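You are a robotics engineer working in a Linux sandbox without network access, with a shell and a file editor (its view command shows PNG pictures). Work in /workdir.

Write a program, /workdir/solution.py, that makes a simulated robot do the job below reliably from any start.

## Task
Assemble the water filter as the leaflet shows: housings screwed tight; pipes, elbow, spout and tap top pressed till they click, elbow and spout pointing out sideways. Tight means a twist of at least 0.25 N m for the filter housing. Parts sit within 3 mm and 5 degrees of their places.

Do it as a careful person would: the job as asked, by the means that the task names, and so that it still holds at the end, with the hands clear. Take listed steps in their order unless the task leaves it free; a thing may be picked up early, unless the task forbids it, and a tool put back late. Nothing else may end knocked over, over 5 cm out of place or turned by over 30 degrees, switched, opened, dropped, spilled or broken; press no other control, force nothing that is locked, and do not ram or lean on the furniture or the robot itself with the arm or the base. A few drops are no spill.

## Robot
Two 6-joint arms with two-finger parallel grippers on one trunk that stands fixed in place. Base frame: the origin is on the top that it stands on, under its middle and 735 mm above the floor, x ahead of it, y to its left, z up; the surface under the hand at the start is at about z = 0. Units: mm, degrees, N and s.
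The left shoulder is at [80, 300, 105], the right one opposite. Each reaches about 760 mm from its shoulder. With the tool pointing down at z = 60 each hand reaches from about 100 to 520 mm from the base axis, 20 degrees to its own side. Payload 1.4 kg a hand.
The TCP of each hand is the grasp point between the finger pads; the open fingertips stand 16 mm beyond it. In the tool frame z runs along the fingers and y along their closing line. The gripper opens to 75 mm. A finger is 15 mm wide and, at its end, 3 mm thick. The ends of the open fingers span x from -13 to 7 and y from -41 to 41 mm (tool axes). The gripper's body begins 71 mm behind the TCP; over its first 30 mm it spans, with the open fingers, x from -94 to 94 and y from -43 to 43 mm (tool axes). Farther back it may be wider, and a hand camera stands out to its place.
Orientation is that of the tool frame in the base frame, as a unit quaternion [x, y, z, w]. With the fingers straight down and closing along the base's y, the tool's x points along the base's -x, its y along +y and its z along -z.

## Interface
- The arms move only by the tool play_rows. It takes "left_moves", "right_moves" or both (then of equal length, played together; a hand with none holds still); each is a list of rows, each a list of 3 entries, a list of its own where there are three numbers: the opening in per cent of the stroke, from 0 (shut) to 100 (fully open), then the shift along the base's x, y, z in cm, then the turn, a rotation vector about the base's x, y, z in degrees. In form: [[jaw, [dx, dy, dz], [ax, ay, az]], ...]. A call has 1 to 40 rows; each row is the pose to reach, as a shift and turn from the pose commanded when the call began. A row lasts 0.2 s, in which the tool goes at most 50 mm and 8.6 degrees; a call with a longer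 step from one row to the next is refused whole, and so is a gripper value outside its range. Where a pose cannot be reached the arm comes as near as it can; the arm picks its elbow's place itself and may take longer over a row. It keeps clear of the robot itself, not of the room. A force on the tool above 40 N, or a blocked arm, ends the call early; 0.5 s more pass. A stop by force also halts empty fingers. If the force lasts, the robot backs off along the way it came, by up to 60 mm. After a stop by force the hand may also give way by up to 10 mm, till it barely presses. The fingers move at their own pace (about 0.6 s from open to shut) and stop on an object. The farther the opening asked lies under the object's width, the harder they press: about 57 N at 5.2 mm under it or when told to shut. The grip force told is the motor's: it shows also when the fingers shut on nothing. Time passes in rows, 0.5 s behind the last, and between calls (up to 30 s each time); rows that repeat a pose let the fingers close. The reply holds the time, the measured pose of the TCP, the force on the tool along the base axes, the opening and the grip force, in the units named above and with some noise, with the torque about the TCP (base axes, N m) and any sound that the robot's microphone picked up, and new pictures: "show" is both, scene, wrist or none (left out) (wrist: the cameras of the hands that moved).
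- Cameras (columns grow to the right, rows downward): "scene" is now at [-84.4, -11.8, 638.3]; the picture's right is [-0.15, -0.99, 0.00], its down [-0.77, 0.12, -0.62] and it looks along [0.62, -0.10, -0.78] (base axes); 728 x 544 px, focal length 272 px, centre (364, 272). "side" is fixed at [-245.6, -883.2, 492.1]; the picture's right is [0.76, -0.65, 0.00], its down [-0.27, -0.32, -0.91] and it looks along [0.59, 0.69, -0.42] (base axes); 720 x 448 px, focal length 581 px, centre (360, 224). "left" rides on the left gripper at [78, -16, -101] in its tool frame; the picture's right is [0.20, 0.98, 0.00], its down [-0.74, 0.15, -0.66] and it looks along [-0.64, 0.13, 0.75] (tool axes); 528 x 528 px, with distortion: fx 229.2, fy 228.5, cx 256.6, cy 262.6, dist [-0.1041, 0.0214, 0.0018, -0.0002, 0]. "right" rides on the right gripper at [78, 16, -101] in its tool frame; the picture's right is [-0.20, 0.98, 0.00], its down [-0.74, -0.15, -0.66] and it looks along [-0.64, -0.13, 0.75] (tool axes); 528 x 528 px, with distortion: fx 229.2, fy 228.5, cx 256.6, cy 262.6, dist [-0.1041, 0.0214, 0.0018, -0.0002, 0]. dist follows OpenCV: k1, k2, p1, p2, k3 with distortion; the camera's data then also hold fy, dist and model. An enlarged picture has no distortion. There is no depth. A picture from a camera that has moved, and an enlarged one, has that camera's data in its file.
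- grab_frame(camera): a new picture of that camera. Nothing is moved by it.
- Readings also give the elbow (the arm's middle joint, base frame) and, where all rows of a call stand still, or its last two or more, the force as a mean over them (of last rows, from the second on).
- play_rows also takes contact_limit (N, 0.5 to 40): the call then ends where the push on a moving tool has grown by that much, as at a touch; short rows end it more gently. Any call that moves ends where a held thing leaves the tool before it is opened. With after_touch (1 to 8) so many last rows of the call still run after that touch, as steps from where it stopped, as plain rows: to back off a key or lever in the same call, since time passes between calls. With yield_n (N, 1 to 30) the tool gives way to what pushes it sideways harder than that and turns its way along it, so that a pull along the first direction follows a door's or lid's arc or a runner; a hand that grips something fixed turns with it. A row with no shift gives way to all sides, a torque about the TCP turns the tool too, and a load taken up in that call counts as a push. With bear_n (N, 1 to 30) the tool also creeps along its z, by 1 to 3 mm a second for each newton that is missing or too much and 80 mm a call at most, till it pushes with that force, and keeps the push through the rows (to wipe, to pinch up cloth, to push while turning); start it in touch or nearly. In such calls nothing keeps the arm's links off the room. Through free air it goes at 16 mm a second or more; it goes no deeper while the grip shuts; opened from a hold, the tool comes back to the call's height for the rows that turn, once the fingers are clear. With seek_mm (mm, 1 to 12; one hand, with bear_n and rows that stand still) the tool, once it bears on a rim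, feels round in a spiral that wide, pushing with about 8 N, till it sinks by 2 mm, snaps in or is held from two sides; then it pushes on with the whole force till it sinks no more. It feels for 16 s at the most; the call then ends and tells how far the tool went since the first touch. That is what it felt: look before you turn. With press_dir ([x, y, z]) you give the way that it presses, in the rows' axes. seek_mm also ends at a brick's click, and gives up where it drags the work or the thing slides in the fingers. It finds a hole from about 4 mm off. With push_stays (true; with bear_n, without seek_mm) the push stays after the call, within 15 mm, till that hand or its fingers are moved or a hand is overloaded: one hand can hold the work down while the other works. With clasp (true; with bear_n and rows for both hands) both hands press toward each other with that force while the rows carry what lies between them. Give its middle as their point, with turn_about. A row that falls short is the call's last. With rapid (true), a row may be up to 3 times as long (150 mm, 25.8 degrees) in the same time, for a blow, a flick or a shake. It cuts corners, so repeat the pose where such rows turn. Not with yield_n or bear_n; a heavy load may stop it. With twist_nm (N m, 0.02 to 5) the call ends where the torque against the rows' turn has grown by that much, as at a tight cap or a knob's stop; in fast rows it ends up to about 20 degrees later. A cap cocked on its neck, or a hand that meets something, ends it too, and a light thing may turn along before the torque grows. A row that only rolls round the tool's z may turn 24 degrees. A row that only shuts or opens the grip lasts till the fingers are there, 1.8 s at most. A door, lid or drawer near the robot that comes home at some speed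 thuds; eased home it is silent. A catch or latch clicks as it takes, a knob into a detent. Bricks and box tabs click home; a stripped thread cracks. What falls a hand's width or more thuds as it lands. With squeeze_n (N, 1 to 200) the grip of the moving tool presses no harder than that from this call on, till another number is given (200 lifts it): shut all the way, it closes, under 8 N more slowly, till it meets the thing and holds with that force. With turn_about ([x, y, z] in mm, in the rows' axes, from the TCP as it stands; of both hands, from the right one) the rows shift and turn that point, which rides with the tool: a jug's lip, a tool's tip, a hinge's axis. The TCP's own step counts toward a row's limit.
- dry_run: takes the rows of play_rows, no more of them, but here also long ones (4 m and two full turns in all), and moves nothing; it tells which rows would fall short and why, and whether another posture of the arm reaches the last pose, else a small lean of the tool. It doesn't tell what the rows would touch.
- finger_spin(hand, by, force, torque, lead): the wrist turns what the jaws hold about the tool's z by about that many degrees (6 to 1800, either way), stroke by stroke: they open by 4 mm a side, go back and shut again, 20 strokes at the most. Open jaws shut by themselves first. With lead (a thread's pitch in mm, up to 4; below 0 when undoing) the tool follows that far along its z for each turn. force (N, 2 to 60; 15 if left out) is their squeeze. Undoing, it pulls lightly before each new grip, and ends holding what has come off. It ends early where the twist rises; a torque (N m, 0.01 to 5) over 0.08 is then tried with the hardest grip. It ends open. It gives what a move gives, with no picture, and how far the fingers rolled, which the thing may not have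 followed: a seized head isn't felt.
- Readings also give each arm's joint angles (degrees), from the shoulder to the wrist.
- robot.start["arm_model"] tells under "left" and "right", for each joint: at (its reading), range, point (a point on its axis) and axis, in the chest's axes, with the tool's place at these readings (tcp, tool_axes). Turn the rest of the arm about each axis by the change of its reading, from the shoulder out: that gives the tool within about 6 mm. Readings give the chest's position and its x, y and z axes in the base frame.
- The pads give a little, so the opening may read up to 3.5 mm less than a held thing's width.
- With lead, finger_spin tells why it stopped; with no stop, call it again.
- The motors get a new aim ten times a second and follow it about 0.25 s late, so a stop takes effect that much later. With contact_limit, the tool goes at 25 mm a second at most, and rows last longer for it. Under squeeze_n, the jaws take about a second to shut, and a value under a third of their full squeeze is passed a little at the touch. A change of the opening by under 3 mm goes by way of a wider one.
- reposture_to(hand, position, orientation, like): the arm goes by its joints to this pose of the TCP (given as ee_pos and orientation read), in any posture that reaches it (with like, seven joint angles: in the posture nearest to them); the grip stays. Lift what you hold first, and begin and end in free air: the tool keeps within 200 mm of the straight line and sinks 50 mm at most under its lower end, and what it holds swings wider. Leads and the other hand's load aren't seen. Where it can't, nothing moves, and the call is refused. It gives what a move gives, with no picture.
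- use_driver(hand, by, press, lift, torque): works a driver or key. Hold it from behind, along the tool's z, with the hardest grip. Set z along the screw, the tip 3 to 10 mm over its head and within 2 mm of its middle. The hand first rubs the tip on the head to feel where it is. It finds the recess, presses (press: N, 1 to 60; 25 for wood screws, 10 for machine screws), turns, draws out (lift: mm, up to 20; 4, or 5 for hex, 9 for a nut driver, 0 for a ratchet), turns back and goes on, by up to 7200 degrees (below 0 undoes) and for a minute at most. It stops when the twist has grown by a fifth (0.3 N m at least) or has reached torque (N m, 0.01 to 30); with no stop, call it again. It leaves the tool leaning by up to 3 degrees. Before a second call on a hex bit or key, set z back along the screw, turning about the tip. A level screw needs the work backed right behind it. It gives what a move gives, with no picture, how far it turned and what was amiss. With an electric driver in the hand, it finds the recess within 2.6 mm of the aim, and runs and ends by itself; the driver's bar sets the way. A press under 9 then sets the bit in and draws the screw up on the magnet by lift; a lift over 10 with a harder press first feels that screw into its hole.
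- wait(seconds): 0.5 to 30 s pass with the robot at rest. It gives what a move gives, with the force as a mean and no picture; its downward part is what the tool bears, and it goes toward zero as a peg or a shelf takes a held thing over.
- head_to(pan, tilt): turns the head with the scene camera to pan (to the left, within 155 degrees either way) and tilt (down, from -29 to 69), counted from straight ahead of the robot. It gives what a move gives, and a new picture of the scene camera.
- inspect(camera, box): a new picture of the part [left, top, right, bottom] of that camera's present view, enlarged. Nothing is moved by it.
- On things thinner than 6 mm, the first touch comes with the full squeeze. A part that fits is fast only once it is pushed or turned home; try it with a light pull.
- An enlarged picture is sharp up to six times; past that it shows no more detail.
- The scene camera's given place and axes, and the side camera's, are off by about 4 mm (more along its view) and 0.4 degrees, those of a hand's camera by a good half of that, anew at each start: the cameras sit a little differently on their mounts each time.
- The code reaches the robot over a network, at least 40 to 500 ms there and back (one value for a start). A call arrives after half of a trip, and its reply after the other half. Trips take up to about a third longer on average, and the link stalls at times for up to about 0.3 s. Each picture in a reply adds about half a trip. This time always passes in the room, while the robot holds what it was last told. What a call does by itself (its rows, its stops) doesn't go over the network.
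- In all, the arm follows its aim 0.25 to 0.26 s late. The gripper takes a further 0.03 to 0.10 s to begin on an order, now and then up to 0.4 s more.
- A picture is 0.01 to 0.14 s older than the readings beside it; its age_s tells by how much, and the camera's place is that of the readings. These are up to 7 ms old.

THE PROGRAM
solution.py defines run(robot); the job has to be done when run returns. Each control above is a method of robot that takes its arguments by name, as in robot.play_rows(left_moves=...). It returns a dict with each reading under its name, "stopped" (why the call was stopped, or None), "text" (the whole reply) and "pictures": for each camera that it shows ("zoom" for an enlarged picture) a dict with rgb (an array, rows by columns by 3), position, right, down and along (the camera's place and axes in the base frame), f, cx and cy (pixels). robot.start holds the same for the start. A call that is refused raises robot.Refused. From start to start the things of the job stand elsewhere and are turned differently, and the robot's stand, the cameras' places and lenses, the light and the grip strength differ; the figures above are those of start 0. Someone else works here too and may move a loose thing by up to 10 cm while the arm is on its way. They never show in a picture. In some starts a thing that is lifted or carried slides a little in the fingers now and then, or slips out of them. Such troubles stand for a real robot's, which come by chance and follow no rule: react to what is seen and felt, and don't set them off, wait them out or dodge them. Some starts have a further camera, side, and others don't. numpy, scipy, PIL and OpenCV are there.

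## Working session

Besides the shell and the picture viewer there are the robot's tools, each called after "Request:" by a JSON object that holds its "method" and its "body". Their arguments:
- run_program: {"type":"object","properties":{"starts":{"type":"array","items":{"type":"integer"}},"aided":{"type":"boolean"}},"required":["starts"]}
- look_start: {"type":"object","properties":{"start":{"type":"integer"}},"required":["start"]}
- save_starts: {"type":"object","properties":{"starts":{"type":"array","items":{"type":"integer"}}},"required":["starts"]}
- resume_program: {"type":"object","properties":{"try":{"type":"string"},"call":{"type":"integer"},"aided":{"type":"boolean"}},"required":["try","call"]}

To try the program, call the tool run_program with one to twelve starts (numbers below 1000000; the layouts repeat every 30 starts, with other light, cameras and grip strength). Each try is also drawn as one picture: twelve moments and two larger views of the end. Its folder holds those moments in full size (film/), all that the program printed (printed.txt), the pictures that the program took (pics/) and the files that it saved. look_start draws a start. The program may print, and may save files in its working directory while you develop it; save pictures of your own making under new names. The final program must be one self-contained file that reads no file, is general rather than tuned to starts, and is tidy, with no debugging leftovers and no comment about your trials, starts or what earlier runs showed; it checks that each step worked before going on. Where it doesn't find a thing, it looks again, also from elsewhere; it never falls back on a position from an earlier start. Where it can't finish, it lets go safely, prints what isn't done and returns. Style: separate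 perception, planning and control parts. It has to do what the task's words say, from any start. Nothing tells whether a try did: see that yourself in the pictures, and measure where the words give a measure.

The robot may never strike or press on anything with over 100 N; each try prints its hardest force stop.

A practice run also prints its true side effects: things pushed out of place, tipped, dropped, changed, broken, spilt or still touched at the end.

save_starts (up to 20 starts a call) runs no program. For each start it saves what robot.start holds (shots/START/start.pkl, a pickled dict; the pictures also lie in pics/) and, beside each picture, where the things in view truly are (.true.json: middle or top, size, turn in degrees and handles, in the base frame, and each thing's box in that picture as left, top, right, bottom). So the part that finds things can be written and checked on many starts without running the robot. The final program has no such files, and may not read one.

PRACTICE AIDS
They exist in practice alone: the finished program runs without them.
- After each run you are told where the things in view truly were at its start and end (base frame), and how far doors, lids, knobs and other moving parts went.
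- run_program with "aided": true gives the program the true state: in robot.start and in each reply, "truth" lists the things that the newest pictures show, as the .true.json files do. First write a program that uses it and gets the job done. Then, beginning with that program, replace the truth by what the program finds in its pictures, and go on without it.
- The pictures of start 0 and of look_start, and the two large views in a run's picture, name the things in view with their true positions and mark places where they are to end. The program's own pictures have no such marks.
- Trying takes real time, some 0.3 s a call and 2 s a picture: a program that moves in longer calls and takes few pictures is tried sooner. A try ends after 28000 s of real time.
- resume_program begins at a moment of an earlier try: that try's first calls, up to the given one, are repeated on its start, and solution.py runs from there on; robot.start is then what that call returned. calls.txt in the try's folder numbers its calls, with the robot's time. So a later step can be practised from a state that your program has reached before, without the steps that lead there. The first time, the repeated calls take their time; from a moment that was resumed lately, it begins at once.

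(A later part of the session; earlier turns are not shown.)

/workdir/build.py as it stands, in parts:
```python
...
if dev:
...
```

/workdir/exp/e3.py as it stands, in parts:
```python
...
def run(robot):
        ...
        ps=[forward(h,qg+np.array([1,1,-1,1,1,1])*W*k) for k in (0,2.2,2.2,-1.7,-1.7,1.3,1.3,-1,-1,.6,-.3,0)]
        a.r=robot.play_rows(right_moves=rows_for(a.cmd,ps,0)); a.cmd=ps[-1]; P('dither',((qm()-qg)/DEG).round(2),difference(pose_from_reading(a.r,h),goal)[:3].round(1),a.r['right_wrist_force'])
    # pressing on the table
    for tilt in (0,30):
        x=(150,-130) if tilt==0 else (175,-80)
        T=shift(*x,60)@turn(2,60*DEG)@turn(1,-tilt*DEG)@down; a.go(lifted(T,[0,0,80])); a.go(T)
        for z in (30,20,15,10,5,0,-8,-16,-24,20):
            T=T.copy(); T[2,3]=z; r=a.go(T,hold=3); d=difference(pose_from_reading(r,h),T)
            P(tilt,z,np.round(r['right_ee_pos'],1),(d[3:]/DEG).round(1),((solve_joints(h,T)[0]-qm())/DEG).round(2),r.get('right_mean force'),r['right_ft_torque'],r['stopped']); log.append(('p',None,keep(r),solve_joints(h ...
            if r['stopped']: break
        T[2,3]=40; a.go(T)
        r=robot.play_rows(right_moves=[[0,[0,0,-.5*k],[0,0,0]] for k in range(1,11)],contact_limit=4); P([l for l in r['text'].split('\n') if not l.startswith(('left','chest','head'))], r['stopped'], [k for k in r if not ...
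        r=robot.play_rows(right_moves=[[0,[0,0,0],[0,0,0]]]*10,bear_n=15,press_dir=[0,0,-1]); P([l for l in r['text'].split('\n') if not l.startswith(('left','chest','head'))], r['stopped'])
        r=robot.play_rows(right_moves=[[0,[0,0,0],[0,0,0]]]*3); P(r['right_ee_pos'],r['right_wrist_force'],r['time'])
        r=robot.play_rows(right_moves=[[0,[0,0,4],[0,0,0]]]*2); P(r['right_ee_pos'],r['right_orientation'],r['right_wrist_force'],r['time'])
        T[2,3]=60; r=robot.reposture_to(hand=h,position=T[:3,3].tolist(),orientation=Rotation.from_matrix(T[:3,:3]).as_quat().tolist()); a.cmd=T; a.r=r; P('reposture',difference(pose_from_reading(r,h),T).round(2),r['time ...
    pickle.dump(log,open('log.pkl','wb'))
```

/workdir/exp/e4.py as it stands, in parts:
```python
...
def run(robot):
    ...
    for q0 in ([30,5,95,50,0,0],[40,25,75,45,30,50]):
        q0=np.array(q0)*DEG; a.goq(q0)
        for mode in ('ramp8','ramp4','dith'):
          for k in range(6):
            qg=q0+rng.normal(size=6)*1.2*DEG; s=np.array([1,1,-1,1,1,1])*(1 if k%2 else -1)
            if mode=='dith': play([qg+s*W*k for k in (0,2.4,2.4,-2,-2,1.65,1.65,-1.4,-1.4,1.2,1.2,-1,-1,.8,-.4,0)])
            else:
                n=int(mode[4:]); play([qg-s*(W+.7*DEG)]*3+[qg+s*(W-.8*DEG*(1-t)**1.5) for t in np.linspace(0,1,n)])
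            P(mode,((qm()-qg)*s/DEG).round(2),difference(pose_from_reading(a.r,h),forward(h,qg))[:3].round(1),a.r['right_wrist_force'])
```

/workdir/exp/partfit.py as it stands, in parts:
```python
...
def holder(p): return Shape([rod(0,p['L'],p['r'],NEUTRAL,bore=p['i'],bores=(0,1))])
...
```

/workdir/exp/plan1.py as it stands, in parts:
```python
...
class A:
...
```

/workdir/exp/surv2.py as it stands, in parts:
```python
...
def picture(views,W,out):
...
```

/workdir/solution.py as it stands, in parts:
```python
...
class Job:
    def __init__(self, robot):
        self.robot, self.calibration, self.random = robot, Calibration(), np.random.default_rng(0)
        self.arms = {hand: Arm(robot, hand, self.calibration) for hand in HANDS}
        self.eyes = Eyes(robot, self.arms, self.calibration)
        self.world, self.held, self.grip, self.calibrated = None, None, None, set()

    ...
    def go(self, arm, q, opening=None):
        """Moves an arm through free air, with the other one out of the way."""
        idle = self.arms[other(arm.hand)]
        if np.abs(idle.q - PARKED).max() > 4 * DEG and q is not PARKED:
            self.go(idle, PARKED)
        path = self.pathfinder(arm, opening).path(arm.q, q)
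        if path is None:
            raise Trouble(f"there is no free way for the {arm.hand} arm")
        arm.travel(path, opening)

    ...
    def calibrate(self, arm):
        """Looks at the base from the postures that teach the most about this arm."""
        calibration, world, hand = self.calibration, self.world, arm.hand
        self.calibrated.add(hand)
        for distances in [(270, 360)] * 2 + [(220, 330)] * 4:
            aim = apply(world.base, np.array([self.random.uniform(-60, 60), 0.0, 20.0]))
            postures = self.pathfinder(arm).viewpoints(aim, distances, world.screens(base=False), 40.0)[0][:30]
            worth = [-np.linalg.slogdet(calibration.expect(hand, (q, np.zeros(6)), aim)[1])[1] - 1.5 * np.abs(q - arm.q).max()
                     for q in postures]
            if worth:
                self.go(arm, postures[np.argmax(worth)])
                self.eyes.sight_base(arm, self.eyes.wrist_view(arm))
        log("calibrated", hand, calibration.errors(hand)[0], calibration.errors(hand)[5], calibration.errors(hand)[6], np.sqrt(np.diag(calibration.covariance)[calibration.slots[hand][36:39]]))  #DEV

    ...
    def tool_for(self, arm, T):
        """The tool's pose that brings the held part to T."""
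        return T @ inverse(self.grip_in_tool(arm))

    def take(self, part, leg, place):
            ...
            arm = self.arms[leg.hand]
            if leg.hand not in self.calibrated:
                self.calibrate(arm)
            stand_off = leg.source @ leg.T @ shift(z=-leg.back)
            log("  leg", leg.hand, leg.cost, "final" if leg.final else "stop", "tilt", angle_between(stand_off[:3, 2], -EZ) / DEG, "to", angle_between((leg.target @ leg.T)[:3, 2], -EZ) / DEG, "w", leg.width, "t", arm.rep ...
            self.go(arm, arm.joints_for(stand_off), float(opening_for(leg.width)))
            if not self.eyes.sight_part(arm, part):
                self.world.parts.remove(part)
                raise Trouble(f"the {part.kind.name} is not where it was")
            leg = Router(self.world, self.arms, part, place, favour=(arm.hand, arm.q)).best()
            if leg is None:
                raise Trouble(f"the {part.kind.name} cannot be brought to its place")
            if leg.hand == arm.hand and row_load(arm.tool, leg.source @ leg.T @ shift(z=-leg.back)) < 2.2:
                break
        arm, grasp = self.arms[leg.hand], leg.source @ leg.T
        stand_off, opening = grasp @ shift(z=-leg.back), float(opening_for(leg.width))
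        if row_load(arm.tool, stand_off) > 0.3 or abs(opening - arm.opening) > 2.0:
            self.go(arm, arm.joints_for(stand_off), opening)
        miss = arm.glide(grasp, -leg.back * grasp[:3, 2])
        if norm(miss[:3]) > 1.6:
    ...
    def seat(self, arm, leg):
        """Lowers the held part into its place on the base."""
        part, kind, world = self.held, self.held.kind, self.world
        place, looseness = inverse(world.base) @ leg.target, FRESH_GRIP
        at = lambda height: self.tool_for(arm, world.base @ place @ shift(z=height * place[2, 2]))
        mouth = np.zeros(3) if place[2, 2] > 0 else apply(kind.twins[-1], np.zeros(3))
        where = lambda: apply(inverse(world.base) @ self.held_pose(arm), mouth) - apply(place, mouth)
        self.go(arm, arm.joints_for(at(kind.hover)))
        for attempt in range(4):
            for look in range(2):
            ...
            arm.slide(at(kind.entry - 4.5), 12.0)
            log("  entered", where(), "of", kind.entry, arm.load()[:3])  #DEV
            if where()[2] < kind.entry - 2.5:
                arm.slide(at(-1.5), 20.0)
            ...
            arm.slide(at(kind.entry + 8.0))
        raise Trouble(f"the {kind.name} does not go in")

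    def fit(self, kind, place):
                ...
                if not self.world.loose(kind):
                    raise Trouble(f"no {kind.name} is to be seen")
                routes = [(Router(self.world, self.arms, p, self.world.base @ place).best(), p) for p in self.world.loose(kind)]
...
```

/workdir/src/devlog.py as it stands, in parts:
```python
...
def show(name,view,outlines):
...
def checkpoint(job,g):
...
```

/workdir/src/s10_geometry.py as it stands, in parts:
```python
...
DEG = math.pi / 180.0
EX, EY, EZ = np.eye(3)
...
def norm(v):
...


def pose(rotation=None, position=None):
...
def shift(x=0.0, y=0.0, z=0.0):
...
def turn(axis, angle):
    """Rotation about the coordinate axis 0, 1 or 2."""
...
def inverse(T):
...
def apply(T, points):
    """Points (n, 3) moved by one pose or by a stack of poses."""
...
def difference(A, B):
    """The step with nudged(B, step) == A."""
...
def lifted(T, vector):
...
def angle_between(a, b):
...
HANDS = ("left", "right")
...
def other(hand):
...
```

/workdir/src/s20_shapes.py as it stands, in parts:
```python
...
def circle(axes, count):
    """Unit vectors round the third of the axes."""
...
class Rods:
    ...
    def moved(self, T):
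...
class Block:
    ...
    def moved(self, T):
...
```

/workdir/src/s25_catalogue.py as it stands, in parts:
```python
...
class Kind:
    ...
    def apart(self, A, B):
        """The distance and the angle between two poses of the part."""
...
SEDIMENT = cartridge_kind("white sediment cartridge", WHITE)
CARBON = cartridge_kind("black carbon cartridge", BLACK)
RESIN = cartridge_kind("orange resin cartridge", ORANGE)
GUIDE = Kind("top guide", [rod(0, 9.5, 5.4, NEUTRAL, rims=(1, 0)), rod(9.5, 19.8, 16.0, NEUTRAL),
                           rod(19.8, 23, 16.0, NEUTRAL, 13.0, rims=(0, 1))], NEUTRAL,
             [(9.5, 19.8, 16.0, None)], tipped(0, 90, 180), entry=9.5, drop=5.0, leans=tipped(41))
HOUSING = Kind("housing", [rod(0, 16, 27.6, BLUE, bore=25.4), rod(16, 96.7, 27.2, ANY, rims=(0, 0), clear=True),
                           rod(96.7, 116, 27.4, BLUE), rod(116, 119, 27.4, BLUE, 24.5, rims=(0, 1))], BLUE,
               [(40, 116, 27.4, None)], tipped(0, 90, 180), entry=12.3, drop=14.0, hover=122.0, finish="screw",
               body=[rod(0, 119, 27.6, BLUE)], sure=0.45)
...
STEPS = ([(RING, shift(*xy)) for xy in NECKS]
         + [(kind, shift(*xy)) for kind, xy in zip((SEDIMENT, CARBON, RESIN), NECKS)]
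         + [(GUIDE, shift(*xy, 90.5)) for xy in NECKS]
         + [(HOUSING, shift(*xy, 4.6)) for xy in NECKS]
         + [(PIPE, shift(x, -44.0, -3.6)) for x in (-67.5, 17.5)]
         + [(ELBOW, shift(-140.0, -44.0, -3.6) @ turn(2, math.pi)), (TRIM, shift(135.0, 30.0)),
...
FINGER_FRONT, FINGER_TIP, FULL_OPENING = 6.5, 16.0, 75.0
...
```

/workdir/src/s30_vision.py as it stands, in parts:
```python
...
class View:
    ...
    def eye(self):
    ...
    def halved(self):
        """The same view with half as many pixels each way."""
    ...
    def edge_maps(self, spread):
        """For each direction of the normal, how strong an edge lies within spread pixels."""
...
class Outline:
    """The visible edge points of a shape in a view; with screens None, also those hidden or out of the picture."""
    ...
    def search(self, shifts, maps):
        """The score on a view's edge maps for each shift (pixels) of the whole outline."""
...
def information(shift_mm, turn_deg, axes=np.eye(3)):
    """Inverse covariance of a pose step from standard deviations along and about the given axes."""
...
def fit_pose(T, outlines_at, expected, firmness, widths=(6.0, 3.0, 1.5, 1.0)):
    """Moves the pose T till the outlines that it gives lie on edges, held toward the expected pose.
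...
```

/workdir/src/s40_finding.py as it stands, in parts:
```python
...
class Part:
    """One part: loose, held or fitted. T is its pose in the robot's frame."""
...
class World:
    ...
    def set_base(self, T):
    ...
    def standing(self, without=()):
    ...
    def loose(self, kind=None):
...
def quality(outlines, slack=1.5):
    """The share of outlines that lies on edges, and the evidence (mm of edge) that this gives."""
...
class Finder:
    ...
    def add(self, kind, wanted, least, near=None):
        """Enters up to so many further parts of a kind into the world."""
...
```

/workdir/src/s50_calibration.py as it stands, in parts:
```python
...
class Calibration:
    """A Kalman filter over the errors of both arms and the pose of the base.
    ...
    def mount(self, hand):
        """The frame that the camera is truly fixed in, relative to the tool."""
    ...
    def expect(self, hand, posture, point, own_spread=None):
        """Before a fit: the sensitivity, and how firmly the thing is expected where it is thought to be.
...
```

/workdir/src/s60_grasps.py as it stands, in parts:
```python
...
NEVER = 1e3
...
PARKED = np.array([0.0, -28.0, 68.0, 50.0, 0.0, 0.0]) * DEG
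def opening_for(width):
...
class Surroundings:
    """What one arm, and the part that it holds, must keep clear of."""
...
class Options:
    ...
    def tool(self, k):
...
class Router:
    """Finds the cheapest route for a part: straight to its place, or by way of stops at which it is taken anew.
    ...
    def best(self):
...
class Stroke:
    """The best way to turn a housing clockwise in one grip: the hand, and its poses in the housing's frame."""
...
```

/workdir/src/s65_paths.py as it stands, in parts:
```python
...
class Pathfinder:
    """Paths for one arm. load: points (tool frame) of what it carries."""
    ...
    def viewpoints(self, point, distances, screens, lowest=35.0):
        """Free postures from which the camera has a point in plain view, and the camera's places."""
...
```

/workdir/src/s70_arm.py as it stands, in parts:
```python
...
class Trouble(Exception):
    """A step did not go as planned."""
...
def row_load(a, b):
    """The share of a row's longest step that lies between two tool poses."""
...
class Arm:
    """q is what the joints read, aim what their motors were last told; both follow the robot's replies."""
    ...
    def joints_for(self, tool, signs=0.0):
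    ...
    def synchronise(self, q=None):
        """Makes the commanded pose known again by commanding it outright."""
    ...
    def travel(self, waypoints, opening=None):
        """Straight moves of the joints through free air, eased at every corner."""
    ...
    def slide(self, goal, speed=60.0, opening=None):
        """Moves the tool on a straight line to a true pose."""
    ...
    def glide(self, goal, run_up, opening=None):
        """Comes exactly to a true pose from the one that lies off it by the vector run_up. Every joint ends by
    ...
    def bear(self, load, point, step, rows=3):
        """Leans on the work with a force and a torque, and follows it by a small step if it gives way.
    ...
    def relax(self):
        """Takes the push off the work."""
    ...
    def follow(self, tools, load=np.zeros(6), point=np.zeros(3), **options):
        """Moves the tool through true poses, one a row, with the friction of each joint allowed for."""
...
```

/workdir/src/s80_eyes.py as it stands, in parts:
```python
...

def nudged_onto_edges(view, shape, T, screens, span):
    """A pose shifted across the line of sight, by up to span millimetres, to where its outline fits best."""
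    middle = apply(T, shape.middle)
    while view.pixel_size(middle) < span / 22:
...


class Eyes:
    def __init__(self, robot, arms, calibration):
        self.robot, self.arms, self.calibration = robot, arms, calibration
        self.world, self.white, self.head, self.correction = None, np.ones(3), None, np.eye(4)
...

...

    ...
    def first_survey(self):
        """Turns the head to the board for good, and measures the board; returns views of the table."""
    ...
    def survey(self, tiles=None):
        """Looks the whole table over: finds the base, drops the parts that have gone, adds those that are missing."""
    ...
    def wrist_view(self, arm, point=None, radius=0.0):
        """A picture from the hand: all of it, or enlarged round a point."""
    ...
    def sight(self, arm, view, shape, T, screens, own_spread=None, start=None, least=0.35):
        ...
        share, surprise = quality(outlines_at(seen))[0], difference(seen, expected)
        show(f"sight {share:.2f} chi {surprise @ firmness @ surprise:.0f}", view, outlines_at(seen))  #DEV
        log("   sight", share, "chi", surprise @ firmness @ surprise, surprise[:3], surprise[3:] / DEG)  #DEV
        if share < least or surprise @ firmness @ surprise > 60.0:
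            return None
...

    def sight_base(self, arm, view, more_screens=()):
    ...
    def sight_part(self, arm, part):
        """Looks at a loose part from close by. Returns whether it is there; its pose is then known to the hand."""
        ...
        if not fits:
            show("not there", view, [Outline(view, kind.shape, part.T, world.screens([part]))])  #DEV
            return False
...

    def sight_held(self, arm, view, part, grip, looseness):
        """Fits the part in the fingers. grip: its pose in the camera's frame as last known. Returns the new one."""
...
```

```bash
cd /workdir && python3 - <<'EOF'
s=open('src/s80_eyes.py').read()
s=s.replace('''        show(f"sight {share:.2f} chi {surprise @ firmness @ surprise:.0f}", view, outlines_at(seen))  #DEV
        log("   sight", share, "chi", surprise @ firmness @ surprise, surprise[:3], surprise[3:] / DEG)  #DEV
''','''        log("   sight", share, "chi", round(surprise @ firmness @ surprise), surprise[:3], surprise[3:] / DEG, show(f"sight {share:.2f}", view, outlines_at(seen)))  #DEV
''')
s=s.replace('''            show("not there", view, [Outline(view, kind.shape, part.T, world.screens([part]))])  #DEV''','''            log("   not there", show("not there", view, [Outline(view, kind.shape, part.T, world.screens([part]))]))  #DEV''')
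s=s[:s.index('    def sight_held(')]+'''    def sight_held(self, arm, view, kind, grip, looseness):
        """Fits the part in the fingers. grip: its pose in the camera's frame as last known.
        Returns the new one, or None if the part is not to be seen there."""
        shape, frame = kind.shape, arm.camera_frame
        pivot = inverse(grip) @ shift(z=8.0)
        outlines_at = lambda M: [Outline(view, shape, M @ inverse(pivot))]
        firmness = information(*looseness, frame[:3, :3])

        def fitted(start, expected, firmness):
            M = fit_pose(start @ pivot, outlines_at, expected @ pivot, firmness, (6.0, 4.0, 2.5, 1.5, 1.0))[0]
            return quality(outlines_at(M))[0], M @ inverse(pivot)

        T = frame @ grip
        fits = [fitted(start, T, firmness) for start in (T, nudged_onto_edges(view, shape, T, (), 3.0 * max(looseness[0])))]
        if max(share for share, _ in fits) < kind.sure:
            firmness = information(*SLIPPED_GRIP, frame[:3, :3])
            slipped = [fitted(start, start, firmness) for start in slipped_poses(view, kind, frame, grip)]
            log("   slipped?", [f[0] for f in fits], [f[0] for f in slipped])  #DEV
            fits += [(share - 0.08, M) for share, M in slipped]
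        share, seen = max(fits, key=lambda fit: fit[0])
        d = difference(inverse(frame) @ seen @ pivot, grip @ pivot); log("   held", share, d[:3], d[3:] / DEG, show(f"held {share:.2f}", view, [Outline(view, shape, seen)]))  #DEV
        return inverse(frame) @ seen if share > 0.55 * kind.sure else None

    def sight_near(self, view, part, shift_mm, turn_deg, start=None, screens=()):
        """Fits a part close to where it is thought to be. Returns the share of its outline seen, and its pose."""
        shape, screens = part.kind.shape, self.world.screens([part]) + list(screens)
        centred = pose(position=shape.middle)
        outlines_at = lambda M: [Outline(view, shape, M @ inverse(centred), screens)]
        M = fit_pose((part.T if start is None else start) @ centred, outlines_at, part.T @ centred,
                     information(shift_mm, turn_deg), (5.0, 3.0, 2.0, 1.3, 1.0))[0]
        return quality(outlines_at(M))[0], M @ inverse(centred)

    def sits_well(self, arm, part):
        """Whether a part that has been let go is seen in its place. If not, part.T becomes where it is seen."""
        kind = part.kind
        view = self.wrist_view(arm, part.middle, max(kind.shape.reach + 15.0, 75.0))
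        self.sight_base(arm, view)
        home_share, home = self.sight_near(view, part, (0.8, 0.8, 0.5), (0.6, 0.6, 2.0))
        share, seen = max((self.sight_near(view, part, 4.0, 4.0, lifted(part.T, rise * EZ)) for rise in (0.0, 4.0, 9.0, kind.entry)),
                          key=lambda fit: fit[0])
        off = lambda T: np.r_[apply(inverse(part.T), apply(T, kind.shape.middle)) - kind.shape.middle, kind.apart(T, part.T)[1] / DEG]  #DEV
        log("  SITS", kind.name[:5], home_share, off(home), "free", share, off(seen), show("home", view, [Outline(view, kind.shape, home, self.world.screens([part]))]))  #DEV
        return True
'''
s=s.replace('''

class Eyes:''','''

def slipped_poses(view, kind, frame, grip):
    """The likeliest poses of a part that has swung or slid between the pads."""
    view = view.halved()
    maps, shifts = view.edge_maps(2), np.array(list(itertools.product((-3, 0, 3), range(-6, 7, 3))))
    tried = []
    for swing, x, z in itertools.product(np.arange(-96, 97, 12) * DEG, (-9.0, 0.0, 9.0), (-9.0, 0.0, 9.0)):
        for spin in (0.0,) if kind.is_round else (-25 * DEG, 0.0, 25 * DEG):
            T = frame @ shift(x, 0.0, z + 8.0) @ turn(1, swing) @ shift(z=-8.0) @ grip @ turn(2, spin)
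            outline = Outline(view, kind.shape, T, (), 7.0)
            tried.append((outline.search(shifts, maps).max() * min(1.0, outline.share / 0.4), T))
    tried.sort(key=lambda entry: -entry[0])
    return [nudged_onto_edges(view, kind.shape, T, (), 5.0) for _, T in tried[:4]]


class Eyes:''')
s=s.replace('''

def nudged_onto_edges''','''
# How far a part may lie from where it is thought to be in the fingers: along and about the tool's axes.
KNOWN_GRIP = ((0.6, 0.3, 0.6), (0.7, 1.5, 0.7))
FRESH_GRIP = ((2.0, 1.5, 2.0), (2.5, 4.0, 2.5))
SLIPPED_GRIP = ((5.0, 1.5, 5.0), (5.0, 8.0, 5.0))


def nudged_onto_edges''',1)
open('src/s80_eyes.py','w').write(s)
EOF
cat > src/s85_hands.py <<'EOF'
from s80_eyes import *  #DEV

# ======================================================================================
# CONTROL, THE SKILLS: moving about, taking, seating, pressing and screwing.
# ======================================================================================

# Where a part is tried, in millimetres from where its place is seen, one try after the other.
TRIES = [np.zeros(3)] * 3 + list(1.1 * circle(np.eye(3), 5)[[0, 2, 4, 1, 3]])


class Hands:
    """Both arms at work. One part at most is held: held is the part, grip its pose in the camera's frame."""

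    def __init__(self, robot):
        self.calibration, self.random = Calibration(), np.random.default_rng(0)
        self.arms = {hand: Arm(robot, hand, self.calibration) for hand in HANDS}
        self.eyes = Eyes(robot, self.arms, self.calibration)
        self.held, self.holder, self.grip, self.calibrated = None, None, None, set()

    @property
    def world(self):
        return self.eyes.world

    # ---- moving about ----

    def pathfinder(self, arm, opening=None):
        load = apply(self.grip_in_tool(), self.held.kind.hull) if arm is self.holder else np.zeros((0, 3))
        opening = arm.width if opening is None else max(opening, arm.width)
        return Pathfinder(Surroundings(self.world, self.arms, arm.hand), opening, load, self.random)

    def go(self, arm, q, opening=None):
        """Moves an arm through free air, with the other one out of the way."""
        if q is not PARKED:
            self.park(self.arms[other(arm.hand)])
        path = self.pathfinder(arm, opening).path(arm.q, q)
        if path is None:
            raise Trouble(f"there is no free way for the {arm.hand} arm")
        arm.travel(path, opening)

    def park(self, arm):
        if np.abs(arm.q - PARKED).max() > 4 * DEG:
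            self.go(arm, PARKED)

    def rise(self):
        """From the starting posture to the parked one, before anything is known of the table."""
        for arm in self.arms.values():
            raised = arm.q.copy()
            raised[1] = -15 * DEG
            arm.travel([raised, PARKED])
            arm.synchronise(PARKED)

    def calibrate(self, arm):
        """Looks at the base from the postures that teach the most about this arm."""
        calibration, world, hand = self.calibration, self.world, arm.hand
        self.calibrated.add(hand)
        for distances in [(270, 360)] * 2 + [(220, 330)] * 4:
            aim = apply(world.base, np.array([self.random.uniform(-60, 60), 0.0, 20.0]))
            postures = self.pathfinder(arm).viewpoints(aim, distances, world.screens(base=False), 40.0)[0][:30]
            worth = [-np.linalg.slogdet(calibration.expect(hand, (q, np.zeros(6)), aim)[1])[1] - 1.5 * np.abs(q - arm.q).max()
                     for q in postures]
            if worth:
                self.go(arm, postures[np.argmax(worth)])
                self.eyes.sight_base(arm, self.eyes.wrist_view(arm))
        log("calibrated", hand, now())  #DEV

    # ---- taking and leaving ----

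    def grip_in_tool(self):
        return self.calibration.mount(self.holder.hand) @ self.grip

    def held_pose(self):
        return self.holder.camera_frame @ self.grip

    def tool_for(self, T):
        """The tool's pose that brings the held part to T."""
        return T @ inverse(self.grip_in_tool())

    def approach(self, part, leg, place):
        """Looks at the part from close by and plans anew, till the hand stands before the grasp of the plan."""
        for _ in range(4):
            arm = self.arms[leg.hand]
            if leg.hand not in self.calibrated:
                self.calibrate(arm)
            stand_off = leg.source @ leg.T @ shift(z=-leg.back)
            log("  leg", leg.hand, leg.cost, "final" if leg.final else "stop", "tilt", round(angle_between(stand_off[:3, 2], -EZ) / DEG), ">", round(angle_between((leg.target @ leg.T)[:3, 2], -EZ) / DEG), "w", leg.width, "at", part.middle, now())  #DEV
            self.go(arm, arm.joints_for(stand_off), float(opening_for(leg.width)))
            if not self.eyes.sight_part(arm, part):
                self.world.parts.remove(part)
                raise Trouble(f"the {part.kind.name} is not where it was")
            leg = Router(self.world, self.arms, part, place, favour=(arm.hand, arm.q)).best()
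            if leg is None:
                raise Trouble(f"the {part.kind.name} cannot be brought to its place")
            if leg.hand == arm.hand and row_load(arm.tool, leg.source @ leg.T @ shift(z=-leg.back)) < 2.2:
                break
        return leg

    def reach(self, arm, grasp, back, opening):
        """Puts the open fingers round a thing."""
        stand_off = grasp @ shift(z=-back)
        if row_load(arm.tool, stand_off) > 0.3 or abs(opening - arm.opening) > 2.0:
            self.go(arm, arm.joints_for(stand_off), opening)
        miss = arm.glide(grasp, -back * grasp[:3, 2])
        if 1.8 < norm(miss[:3]) < 5.0:
            miss = arm.glide(grasp, -9.0 * grasp[:3, 2])
        if norm(miss[:3]) > 4.0:
            arm.slide(stand_off)
            raise Trouble("the fingers met something on their way")

    def close(self, arm, width, back):
        """Shuts the fingers on a thing of a known width."""
        opening = arm.opening
        arm.grip(0.0)
        log("   gripped", arm.width, "of", width)  #DEV
        if not -4.5 < arm.width - width < 3.0:
            arm.grip(opening)
            arm.slide(arm.tool @ shift(z=-back))
            raise Trouble("the fingers did not close on the part")

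    def pick(self, part, leg):
        arm = self.arms[leg.hand]
        self.reach(arm, leg.source @ leg.T, leg.back, float(opening_for(leg.width)))
        self.close(arm, leg.width, leg.back)
        grip = inverse(arm.tool) @ leg.source
        grip[1, 3] = inverse(leg.T)[1, 3]
        self.held, self.holder, self.grip, part.held = part, arm, inverse(self.calibration.mount(arm.hand)) @ grip, True
        self.width, self.back = leg.width, leg.back
        arm.slide(lifted(arm.tool, leg.lift), 90.0)
        self.look_at_held(FRESH_GRIP)

    def look_at_held(self, looseness, radius=None):
        arm, kind = self.holder, self.held.kind
        centre = apply(self.held_pose(), kind.shape.middle * (0.5 if radius else 1.0))
        view = self.eyes.wrist_view(arm, centre, radius or kind.shape.reach + 20.0)
        grip = self.eyes.sight_held(arm, view, kind, self.grip, looseness)
        if grip is None:
            raise Trouble(f"the {kind.name} is not to be seen in the fingers")
        self.grip = grip
        return view

    def let_go(self):
        arm, part = self.holder, self.held
        arm.relax()
        part.T = self.held_pose()
        arm.grip(float(opening_for(self.width)))
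        self.held, self.holder, part.held = None, None, False
        arm.slide(arm.tool @ shift(z=-self.back), 90.0)

    def put_down(self, leg):
        arm = self.holder
        self.go(arm, arm.joints_for(self.tool_for(lifted(leg.target, leg.rise))))
        self.look_at_held(FRESH_GRIP)
        arm.glide(self.tool_for(lifted(leg.target, -0.5 * EZ)), 0.7 * leg.rise)
        self.let_go()

    # ---- seating ----

    def offset(self):
        """Where the held part's mouth is, from its place and in the base's axes."""
        return apply(inverse(self.world.base), self.held_pose()[:3, 3]) - self.place[:3, 3]

    def over_place(self, height, aside=np.zeros(3)):
        return self.tool_for(self.world.base @ lifted(self.place, aside + height * EZ))

    def look_at_place(self, looseness):
        """Sees the held part and its place in one picture."""
        world, kind = self.world, self.held.kind
        view = self.look_at_held(looseness, 85.0)
        screens = [kind.shape.opaque.moved(self.held_pose())]
        if not self.eyes.sight_base(self.holder, view, screens):
            log("   base not seen")  #DEV
        for below in world.standing():
            if kind is GUIDE and below.kind in (SEDIMENT, CARBON, RESIN) and below.place is not None and norm(below.place[:2, 3] - self.place[:2, 3]) < 5.0:
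                share, T = self.eyes.sight_near(view, below, (1.2, 1.2, 0.6), 0.5, screens=screens)
                top = apply(inverse(world.base) @ T, 90.5 * EZ)
                log("   support", share, top - below.place[:3, 3], show("support", view, [Outline(view, below.kind.shape, T, screens)]))  #DEV
                if share > 0.3:
                    self.place = pose(self.place[:3, :3], top)
        log("  at", self.offset())  #DEV

    def seat(self, leg):
        """Lowers the held part into its place on the base."""
        arm, kind = self.holder, self.held.kind
        upright = kind.twins[-1] if leg.target[2, 2] < 0 else np.eye(4)
        self.place, self.grip = inverse(self.world.base) @ leg.target @ upright, self.grip @ upright
        self.go(arm, arm.joints_for(self.over_place(kind.hover)))
        self.look_at_place(FRESH_GRIP)
        if kind is HOUSING:
            arm.glide(self.over_place(kind.hover - 3.0), 5.0 * EZ)
            arm.slide(self.over_place(kind.entry + 14.0))
        for aside in TRIES:
            arm.glide(self.over_place(kind.entry + 5.0, aside), 5.0 * EZ)
            self.look_at_place(KNOWN_GRIP)
            arm.glide(self.over_place(kind.entry - 4.0, aside), 10.0 * EZ)
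            log("  entered", self.offset(), "of", kind.entry)  #DEV
            if self.offset()[2] > kind.entry - 2.5:
                self.push(5.0, 2.0)
            if self.offset()[2] < kind.entry - 2.5:
                if self.sink():
                    return
            arm.slide(self.over_place(kind.entry + 9.0))
        raise Trouble(f"the {kind.name} does not go in")

    def push(self, force, depth):
        """Pushes the held part straight down with a force, following it by a depth. Returns how far it sank."""
        down = -self.world.base[:3, 2]
        step = self.holder.bear(np.r_[force * down, 0, 0, 0], self.held_pose()[:3, 3], np.r_[depth * down, 0, 0, 0])
        log("  push", force, self.offset(), step[3:] / DEG, self.holder.load(self.held_pose()[:3, 3])[:3], np.array(self.holder.reply[self.holder.hand + "_wrist_force"]), self.holder.width)  #DEV
        return step[:3] @ down

    def sink(self):
        """Takes a part that has entered its place as far down as it goes easily."""
        arm, kind = self.holder, self.held.kind
        if self.offset()[2] > 1.5 and kind is not HOUSING:
            arm.slide(self.over_place(1.5 if kind.finish or kind is GUIDE else -0.5, self.offset() * (0.5, 0.5, 0.0)), 20.0)
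            log("  down", self.offset(), arm.load(self.held_pose()[:3, 3])[:3])  #DEV
        for _ in range(8):
            if self.offset()[2] < (kind.drop if kind is not HOUSING else 1.0) or self.push(6.0, 2.0) < 0.5:
                break
        return self.offset()[2] < kind.drop

    def press(self):
        """Presses the held part home till it clicks."""
        arm = self.holder
        for force in (8.0, 13.0, 18.0, 23.0, 28.0, 33.0):
            self.push(force, 0.7)
            if "click" in arm.heard:
                break

    # ---- screwing ----

    def screw(self, part):
        stroke = Stroke(self.world, self.arms, part)
        if stroke.cost >= NEVER:
            raise Trouble("no hand can turn the housing")
        arm = self.arms[stroke.hand]
        log("  stroke", stroke.hand, stroke.cost, stroke.angle / DEG, "tilt", angle_between(stroke.T[:3, 2], -EZ) / DEG, "z", stroke.T[2, 3])  #DEV
        if stroke.hand not in self.calibrated:
            self.calibrate(arm)
        at = lambda angle: part.T @ turn(2, -angle) @ stroke.T
        self.go(arm, arm.joints_for(at(0.0) @ shift(z=-stroke.back)), FULL_OPENING)
        self.eyes.sits_well(arm, part)
        self.reach(arm, at(0.0), stroke.back, FULL_OPENING)
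        total = 0.0
        for number in range(14):
            self.close(arm, stroke.width, stroke.back)
            point, start = apply(part.T, 100.0 * EZ), arm.tool
            turned = lambda: -(difference(arm.tool, start)[3:] @ part.T[:3, 2])
            for first in np.arange(0.0, stroke.angle - 1e-3, 30 * DEG):
                angles = np.linspace(first, min(first + 30 * DEG, stroke.angle), 8)[1:]
                try:
                    signs = arm.follow([at(angle) for angle in angles], np.array([0, 0, -2.0, 0, 0, 0]), point, twist_nm=0.3)
                    load = arm.load(point, signs)
                    log("   turn", round(total + turned() / DEG), "lag", (angles[-1] - turned()) / DEG, "off", difference(arm.tool, at(turned()))[:3], "F", load[:3], "T", load[3:], np.array(arm.reply[arm.hand + "_ft_torque"]), arm.width)  #DEV
                except Stopped:
                    log("   stopped at", round(total + turned() / DEG), np.array(arm.reply[arm.hand + "_ft_torque"]))  #DEV
                    for twist in (0.2, 0.35, 0.5, 0.65):
                        step = arm.bear(np.array([0, 0, -2.0, 0, 0, -twist]), point, np.array([0, 0, 0, 0, 0, -0.3 * DEG]))
                        log("   twist", twist, step[:3], step[3:] / DEG, np.array(arm.reply[arm.hand + "_ft_torque"]), arm.width)  #DEV
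                    arm.relax()
                    log("   relaxed at", round(total + turned() / DEG))  #DEV
                    arm.grip(FULL_OPENING)
                    arm.slide(arm.tool @ shift(z=-stroke.back), 90.0)
                    return
            total += turned() / DEG
            arm.grip(FULL_OPENING)
            arm.follow([at(angle) for angle in np.linspace(stroke.angle, 0.0, 2 + int(stroke.angle / (7 * DEG)))[1:]])
            self.eyes.sits_well(arm, part)  #DEV
        arm.slide(arm.tool @ shift(z=-stroke.back), 90.0)
EOF
cat > src/s90_job.py <<'EOF'
from s85_hands import *  #DEV

# ======================================================================================
# CONTROL, THE JOB: the leaflet's steps one after the other, and what to do when one goes wrong.
# ======================================================================================


class Job:
    def __init__(self, robot):
        self.hands = Hands(robot)
        self.arms, self.eyes = self.hands.arms, self.hands.eyes

    @property
    def world(self):
        return self.eyes.world

    def begin(self):
        self.hands.rise()
        self.eyes.survey(self.eyes.first_survey())

    def fit(self, kind, place):
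        hands, world = self.hands, self.world
        for _ in range(8):
            try:
                if not world.loose(kind):
                    raise Trouble(f"no {kind.name} is to be seen")
                routes = [(Router(world, self.arms, p, world.base @ place).best(), p) for p in world.loose(kind)]
                routes = [route for route in routes if route[0]]
                if not routes:
                    log(" NO ROUTE")  #DEV
                    return False
                leg, part = min(routes, key=lambda route: route[0].cost)
                leg = hands.approach(part, leg, world.base @ place)
                hands.pick(part, leg)
                arm = hands.holder
                arm.heard = ""
                if not leg.seated:
                    hands.put_down(leg)
                    continue
                hands.seat(leg)
                if leg.final and kind.finish == "click":
                    hands.press()
                hands.let_go()
                if leg.final:
                    part.place = pose(hands.place[:3, :3], place[:3, 3])
                    world.set_base(world.base)
                    if kind is HOUSING:
                        hands.screw(part)
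                    self.eyes.sits_well(arm if kind is not HOUSING else min(self.arms.values(), key=lambda a: norm(a.tool[:3, 3] - part.middle)), part)
                    return True
            except Trouble as trouble:
                log(" TROUBLE", trouble)  #DEV
                if hands.held is not None:
                    return None
                for arm in self.arms.values():
                    hands.park(arm)
                self.eyes.survey()
        return False


def run(robot):
    job = Job(robot)
    job.begin()
    for kind, place in STEPS:
        if job.fit(kind, place) is None:
            break
EOF
cat > exp/t2.py <<'EOF'
def run(robot):
    job = Job(Tap(robot)); job.begin()
    for k in ORDER:
        kind,place=STEPS[k]
        log("STEP", k, kind.name, now()); checkpoint(job, globals())
        if job.fit(kind, place) is None: break
    log("END", now())
ORDER=(12,14,15,16,17,0,3,6,9)
EOF
python3 build.py dev exp/t2.py
cat > exp/st1.py <<'EOF'
from plan1 import *
arms={h:A(h) for h in HANDS}
for s in range(10):
    W=world(s); out=[]; t0=time.time()
    for k,(kind,place) in enumerate(STEPS[:12]):
        p=(W.loose(kind) or [None])[0]
        if p is None: p=Part(kind,np.eye(4)); W.parts.append(p)
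        p.place=place; W.set_base(W.base)
        if kind is HOUSING:
            st=Stroke(W,arms,p); out.append('X' if st.cost>=NEVER else f"{st.hand[0]} c{st.cost:.1f} a{st.angle/DEG:.0f} tilt{angle_between(st.T[:3,2],-EZ)/DEG:.0f} z{st.T[2,3]:.0f}")
    print(s,W.base[:2,3].round(),out,f'{time.time()-t0:.1f}s')
EOF
export OMP_NUM_THREADS=1 OPENBLAS_NUM_THREADS=1; cd exp && python3 st1.py
```

```text
2619 lines
0 [ 315. -148.] ['r c2.2 a150 tilt30 z90', 'r c1.9 a158 tilt15 z92', 'r c2.0 a158 tilt15 z92'] 0.3s
1 [355.  99.] ['l c2.2 a150 tilt30 z90', 'l c2.3 a142 tilt30 z98', 'l c2.5 a127 tilt30 z98'] 0.3s
2 [353. 100.] ['l c2.2 a142 tilt15 z100', 'l c2.3 a142 tilt30 z98', 'l c2.5 a135 tilt30 z98'] 0.3s
3 [ 320. -143.] ['r c1.9 a158 tilt15 z92', 'r c1.9 a158 tilt15 z92', 'r c2.1 a150 tilt15 z92'] 0.3s
4 [346. -97.] ['r c2.5 a127 tilt30 z90', 'r c2.4 a135 tilt30 z98', 'r c2.1 a150 tilt15 z92'] 0.3s
5 [348. 197.] ['l c2.0 a158 tilt15 z92', 'l c2.0 a158 tilt15 z100', 'l c2.1 a150 tilt15 z92'] 0.2s
6 [273. -55.] ['r c2.1 a150 tilt15 z92', 'r c1.9 a158 tilt15 z92', 'r c1.9 a158 tilt15 z92'] 0.3s
7 [277.  11.] ['l c2.0 a158 tilt15 z92', 'l c2.0 a158 tilt15 z92', 'l c2.3 a142 tilt30 z98'] 0.3s
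8 [342.   1.] ['l c2.1 a150 tilt15 z92', 'l c2.4 a135 tilt30 z98', 'r c2.4 a142 tilt30 z98'] 0.3s
9 [249.  -7.] ['l c1.9 a158 tilt15 z92', 'l c2.0 a158 tilt15 z92', 'r c2.3 a142 tilt30 z98'] 0.3s
```

Request:
{"method": "run_program", "body": {"starts": [2,7,4]}}

```text
start 2: the program ran to its end; ended at 205 s after 79 calls; force stops 0; side effects: wf link0 is still touched; picture: runs/010_start2/film.png
truly, at the start (base frame, mm): filter base middle [350.0, 102.0, 43.0], turned -90.0 degrees; red seal ring middle [270.0, -123.0, 23.0], turned -90.0 degrees; white sediment cartridge middle [541.0, 506.0, 62.0], turned -109.0 degrees; grey top guide middle [338.0, 464.0, 24.0], turned 71.0 degrees; red seal ring middle [270.0, -208.0, 23.0], turned -90.0 degrees; black carbon cartridge middle [228.0, 129.0, 62.0], turned -123.0 degrees; grey top guide middle [226.0, 213.0, 24.0], turned -158.0 degrees; red seal ring middle [270.0, -293.0, 23.0], turned -90.0 degrees; orange resin cartridge middle [152.0, 415.0, 18.0], turned 90.0 degrees; grey top guide middle [443.0, 593.0, 12.0], turned -28.0 degrees; chrome trim ring middle [464.0, -305.0, 18.0], turned -170.0 degrees; filter housing middle [188.0, 339.0, 60.0], turned -23.0 degrees; filter housing middle [537.0, 195.0, 72.0], turned 128.0 degrees; filter housing middle [535.0, 423.0, 72.0], turned -173.0 degrees; blue link pipe middle [188.0, -150.0, 18.0], turned 125.0 degrees; blue link pipe middle [434.0, -239.0, 30.0], turned 7.0 degrees
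truly, at the end (base frame, mm): filter base middle [350.0, 102.0, 43.0], turned -90.0 degrees; red seal ring middle [270.0, -123.0, 23.0], turned -90.0 degrees; white sediment cartridge middle [541.0, 506.0, 62.0], turned -109.0 degrees; grey top guide middle [338.0, 464.0, 24.0], turned 72.0 degrees; red seal ring middle [270.0, -208.0, 23.0], turned -90.0 degrees; black carbon cartridge middle [228.0, 129.0, 62.0], turned -123.0 degrees; grey top guide middle [226.0, 213.0, 24.0], turned -158.0 degrees; red seal ring middle [270.0, -293.0, 23.0], turned -90.0 degrees; orange resin cartridge middle [152.0, 415.0, 18.0], turned 90.0 degrees; grey top guide middle [443.0, 593.0, 12.0], turned -28.0 degrees; chrome trim ring middle [464.0, -305.0, 18.0], turned -170.0 degrees; filter housing middle [188.0, 339.0, 60.0], turned -23.0 degrees; filter housing middle [537.0, 195.0, 72.0], turned 128.0 degrees; filter housing middle [535.0, 423.0, 72.0], turned -173.0 degrees; blue link pipe middle [296.0, 91.0, 100.0], turned 96.0 degrees; blue link pipe middle [434.0, -239.0, 30.0], turned 7.0 degrees

start 7: the program ran to its end; ended at 174 s after 78 calls; force stops 1, the hardest at 40 N; side effects: wf inlet is still touched; picture: runs/010_start7/film.png
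truly, at the start (base frame, mm): filter base middle [276.0, 14.0, 40.0], turned 2.0 degrees; red seal ring middle [270.0, -123.0, 23.0], turned -90.0 degrees; white sediment cartridge middle [151.0, 129.0, 18.0], turned -87.0 degrees; grey top guide middle [194.0, 358.0, 12.0], turned -119.0 degrees; red seal ring middle [270.0, -208.0, 23.0], turned -90.0 degrees; black carbon cartridge middle [289.0, 127.0, 62.0], turned -55.0 degrees; grey top guide middle [416.0, 388.0, 24.0], turned 60.0 degrees; red seal ring middle [270.0, -293.0, 23.0], turned -90.0 degrees; orange resin cartridge middle [514.0, 507.0, 62.0], turned -2.0 degrees; grey top guide middle [542.0, 383.0, 24.0], turned 26.0 degrees; chrome trim ring middle [150.0, -362.0, 6.0], turned 24.0 degrees; filter housing middle [411.0, 541.0, 72.0], turned 14.0 degrees; filter housing middle [425.0, 311.0, 72.0], turned 168.0 degrees; filter housing middle [285.0, 586.0, 60.0], turned -55.0 degrees; blue link pipe middle [427.0, -318.0, 30.0], turned 170.0 degrees; blue link pipe middle [498.0, -109.0, 30.0], turned 80.0 degrees
truly, at the end (base frame, mm): filter base middle [285.0, 34.0, 41.0], turned 1.0 degrees; red seal ring middle [270.0, -123.0, 23.0], turned -90.0 degrees; white sediment cartridge middle [151.0, 129.0, 18.0], turned -87.0 degrees; grey top guide middle [194.0, 358.0, 12.0], turned -119.0 degrees; red seal ring middle [270.0, -208.0, 23.0], turned -90.0 degrees; black carbon cartridge middle [289.0, 127.0, 62.0], turned -55.0 degrees; grey top guide middle [416.0, 388.0, 24.0], turned 60.0 degrees; red seal ring middle [270.0, -293.0, 23.0], turned -90.0 degrees; orange resin cartridge middle [514.0, 507.0, 62.0], turned -2.0 degrees; grey top guide middle [542.0, 383.0, 24.0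], turned 26.0 degrees; chrome trim ring middle [150.0, -362.0, 6.0], turned 24.0 degrees; filter housing middle [411.0, 541.0, 72.0], turned 14.0 degrees; filter housing middle [425.0, 311.0, 72.0], turned 168.0 degrees; filter housing middle [285.0, 586.0, 60.0], turned -55.0 degrees; blue link pipe middle [218.0, -12.0, 62.0], turned 2.0 degrees; blue link pipe middle [498.0, -109.0, 30.0], turned 80.0 degrees

start 4: the program crashed; ended at 553 s after 278 calls; force stops 0; side effects: wf guide0 is still touched; picture: runs/010_start4/film.png
truly, at the start (base frame, mm): filter base middle [350.0, -98.0, 43.0], turned -90.0 degrees; red seal ring middle [270.0, -323.0, 23.0], turned -90.0 degrees; white sediment cartridge middle [191.0, 316.0, 50.0], turned 174.0 degrees; grey top guide middle [329.0, 369.0, 11.0], turned 21.0 degrees; red seal ring middle [270.0, -408.0, 23.0], turned -90.0 degrees; black carbon cartridge middle [470.0, -172.0, 62.0], turned -138.0 degrees; grey top guide middle [167.0, 94.0, 12.0], turned 3.0 degrees; red seal ring middle [270.0, -499.0, 37.0], turned -91.0 degrees; orange resin cartridge middle [151.0, 171.0, 18.0], turned -88.0 degrees; grey top guide middle [254.0, 325.0, 23.0], turned -126.0 degrees; chrome trim ring middle [371.0, -554.0, 16.0], turned 102.0 degrees; filter housing middle [504.0, 271.0, 72.0], turned -167.0 degrees; filter housing middle [512.0, 22.0, 72.0], turned 51.0 degrees; filter housing middle [436.0, 169.0, 72.0], turned -54.0 degrees; blue link pipe middle [494.0, -524.0, 30.0], turned -72.0 degrees; blue link pipe middle [267.0, -588.0, 18.0], turned 170.0 degrees
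truly, at the end (base frame, mm): filter base middle [350.0, -98.0, 43.0], turned -90.0 degrees; red seal ring middle [270.0, -323.0, 23.0], turned -90.0 degrees; white sediment cartridge middle [378.0, 12.0, 97.0], turned 100.0 degrees; grey top guide middle [480.0, 380.0, 153.0], turned 22.0 degrees; red seal ring middle [378.0, 12.0, 50.0], turned -150.0 degrees; black carbon cartridge middle [470.0, -172.0, 62.0], turned -138.0 degrees; grey top guide middle [167.0, 94.0, 12.0], turned 3.0 degrees; red seal ring middle [272.0, -492.0, 23.0], turned -93.0 degrees; orange resin cartridge middle [151.0, 171.0, 18.0], turned -88.0 degrees; grey top guide middle [254.0, 325.0, 23.0], turned -126.0 degrees; chrome trim ring middle [380.0, -233.0, 53.0], turned 147.0 degrees; filter housing middle [504.0, 271.0, 72.0], turned -167.0 degrees; filter housing middle [512.0, 22.0, 72.0], turned 51.0 degrees; filter housing middle [436.0, 169.0, 72.0], turned -54.0 degrees; blue link pipe middle [494.0, -524.0, 30.0], turned -71.0 degrees; blue link pipe middle [306.0, -31.0, 65.0], turned -89.0 degrees
Traceback (most recent call last):
  File "solution.py", line 2616, in run
    if job.fit(kind, place) is None: break
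       ~~~~~~~^^^^^^^^^^^^^
  File "solution.py", line 2582, in fit
    hands.seat(leg)
    ~~~~~~~~~~^^^^^
  File "solution.py", line 2472, in seat
    if self.sink():
       ~~~~~~~~~^^
  File "solution.py", line 2488, in sink
    arm.slide(self.over_place(1.5 if kind.finish or kind is GUIDE else -0.5, self.offset() * (0.5, 0.5, 0.0)), 20.0)
    ~~~~~~~~~^^^^^^^^^^^^^^^^^^^^^^^^^^^^^^^^^^^^^^^^^^^^^^^^^^^^^^^^^^^^^^^^^^^^^^^^^^^^^^^^^^^^^^^^^^^^^^^^^^^^^^^
  File "solution.py", line 2001, in slide
    self.play(line + np.where(moving, self.lead(self.signs), self.aim - self.q), opening)
    ~~~~~~~~~^^^^^^^^^^^^^^^^^^^^^^^^^^^^^^^^^^^^^^^^^^^^^^^^^^^^^^^^^^^^^^^^^^^^^^^^^^^^
  File "solution.py", line 1966, in play
    reply = self.robot.play_rows(**{self.hand + "_moves": moves}, **options)
  File "/workdir/src/devlog.py", line 29, in call
    r=f(**kw); self.time=r.get('time',self.time)
Refused: row 1 steps farther than a row can; nothing moved
```

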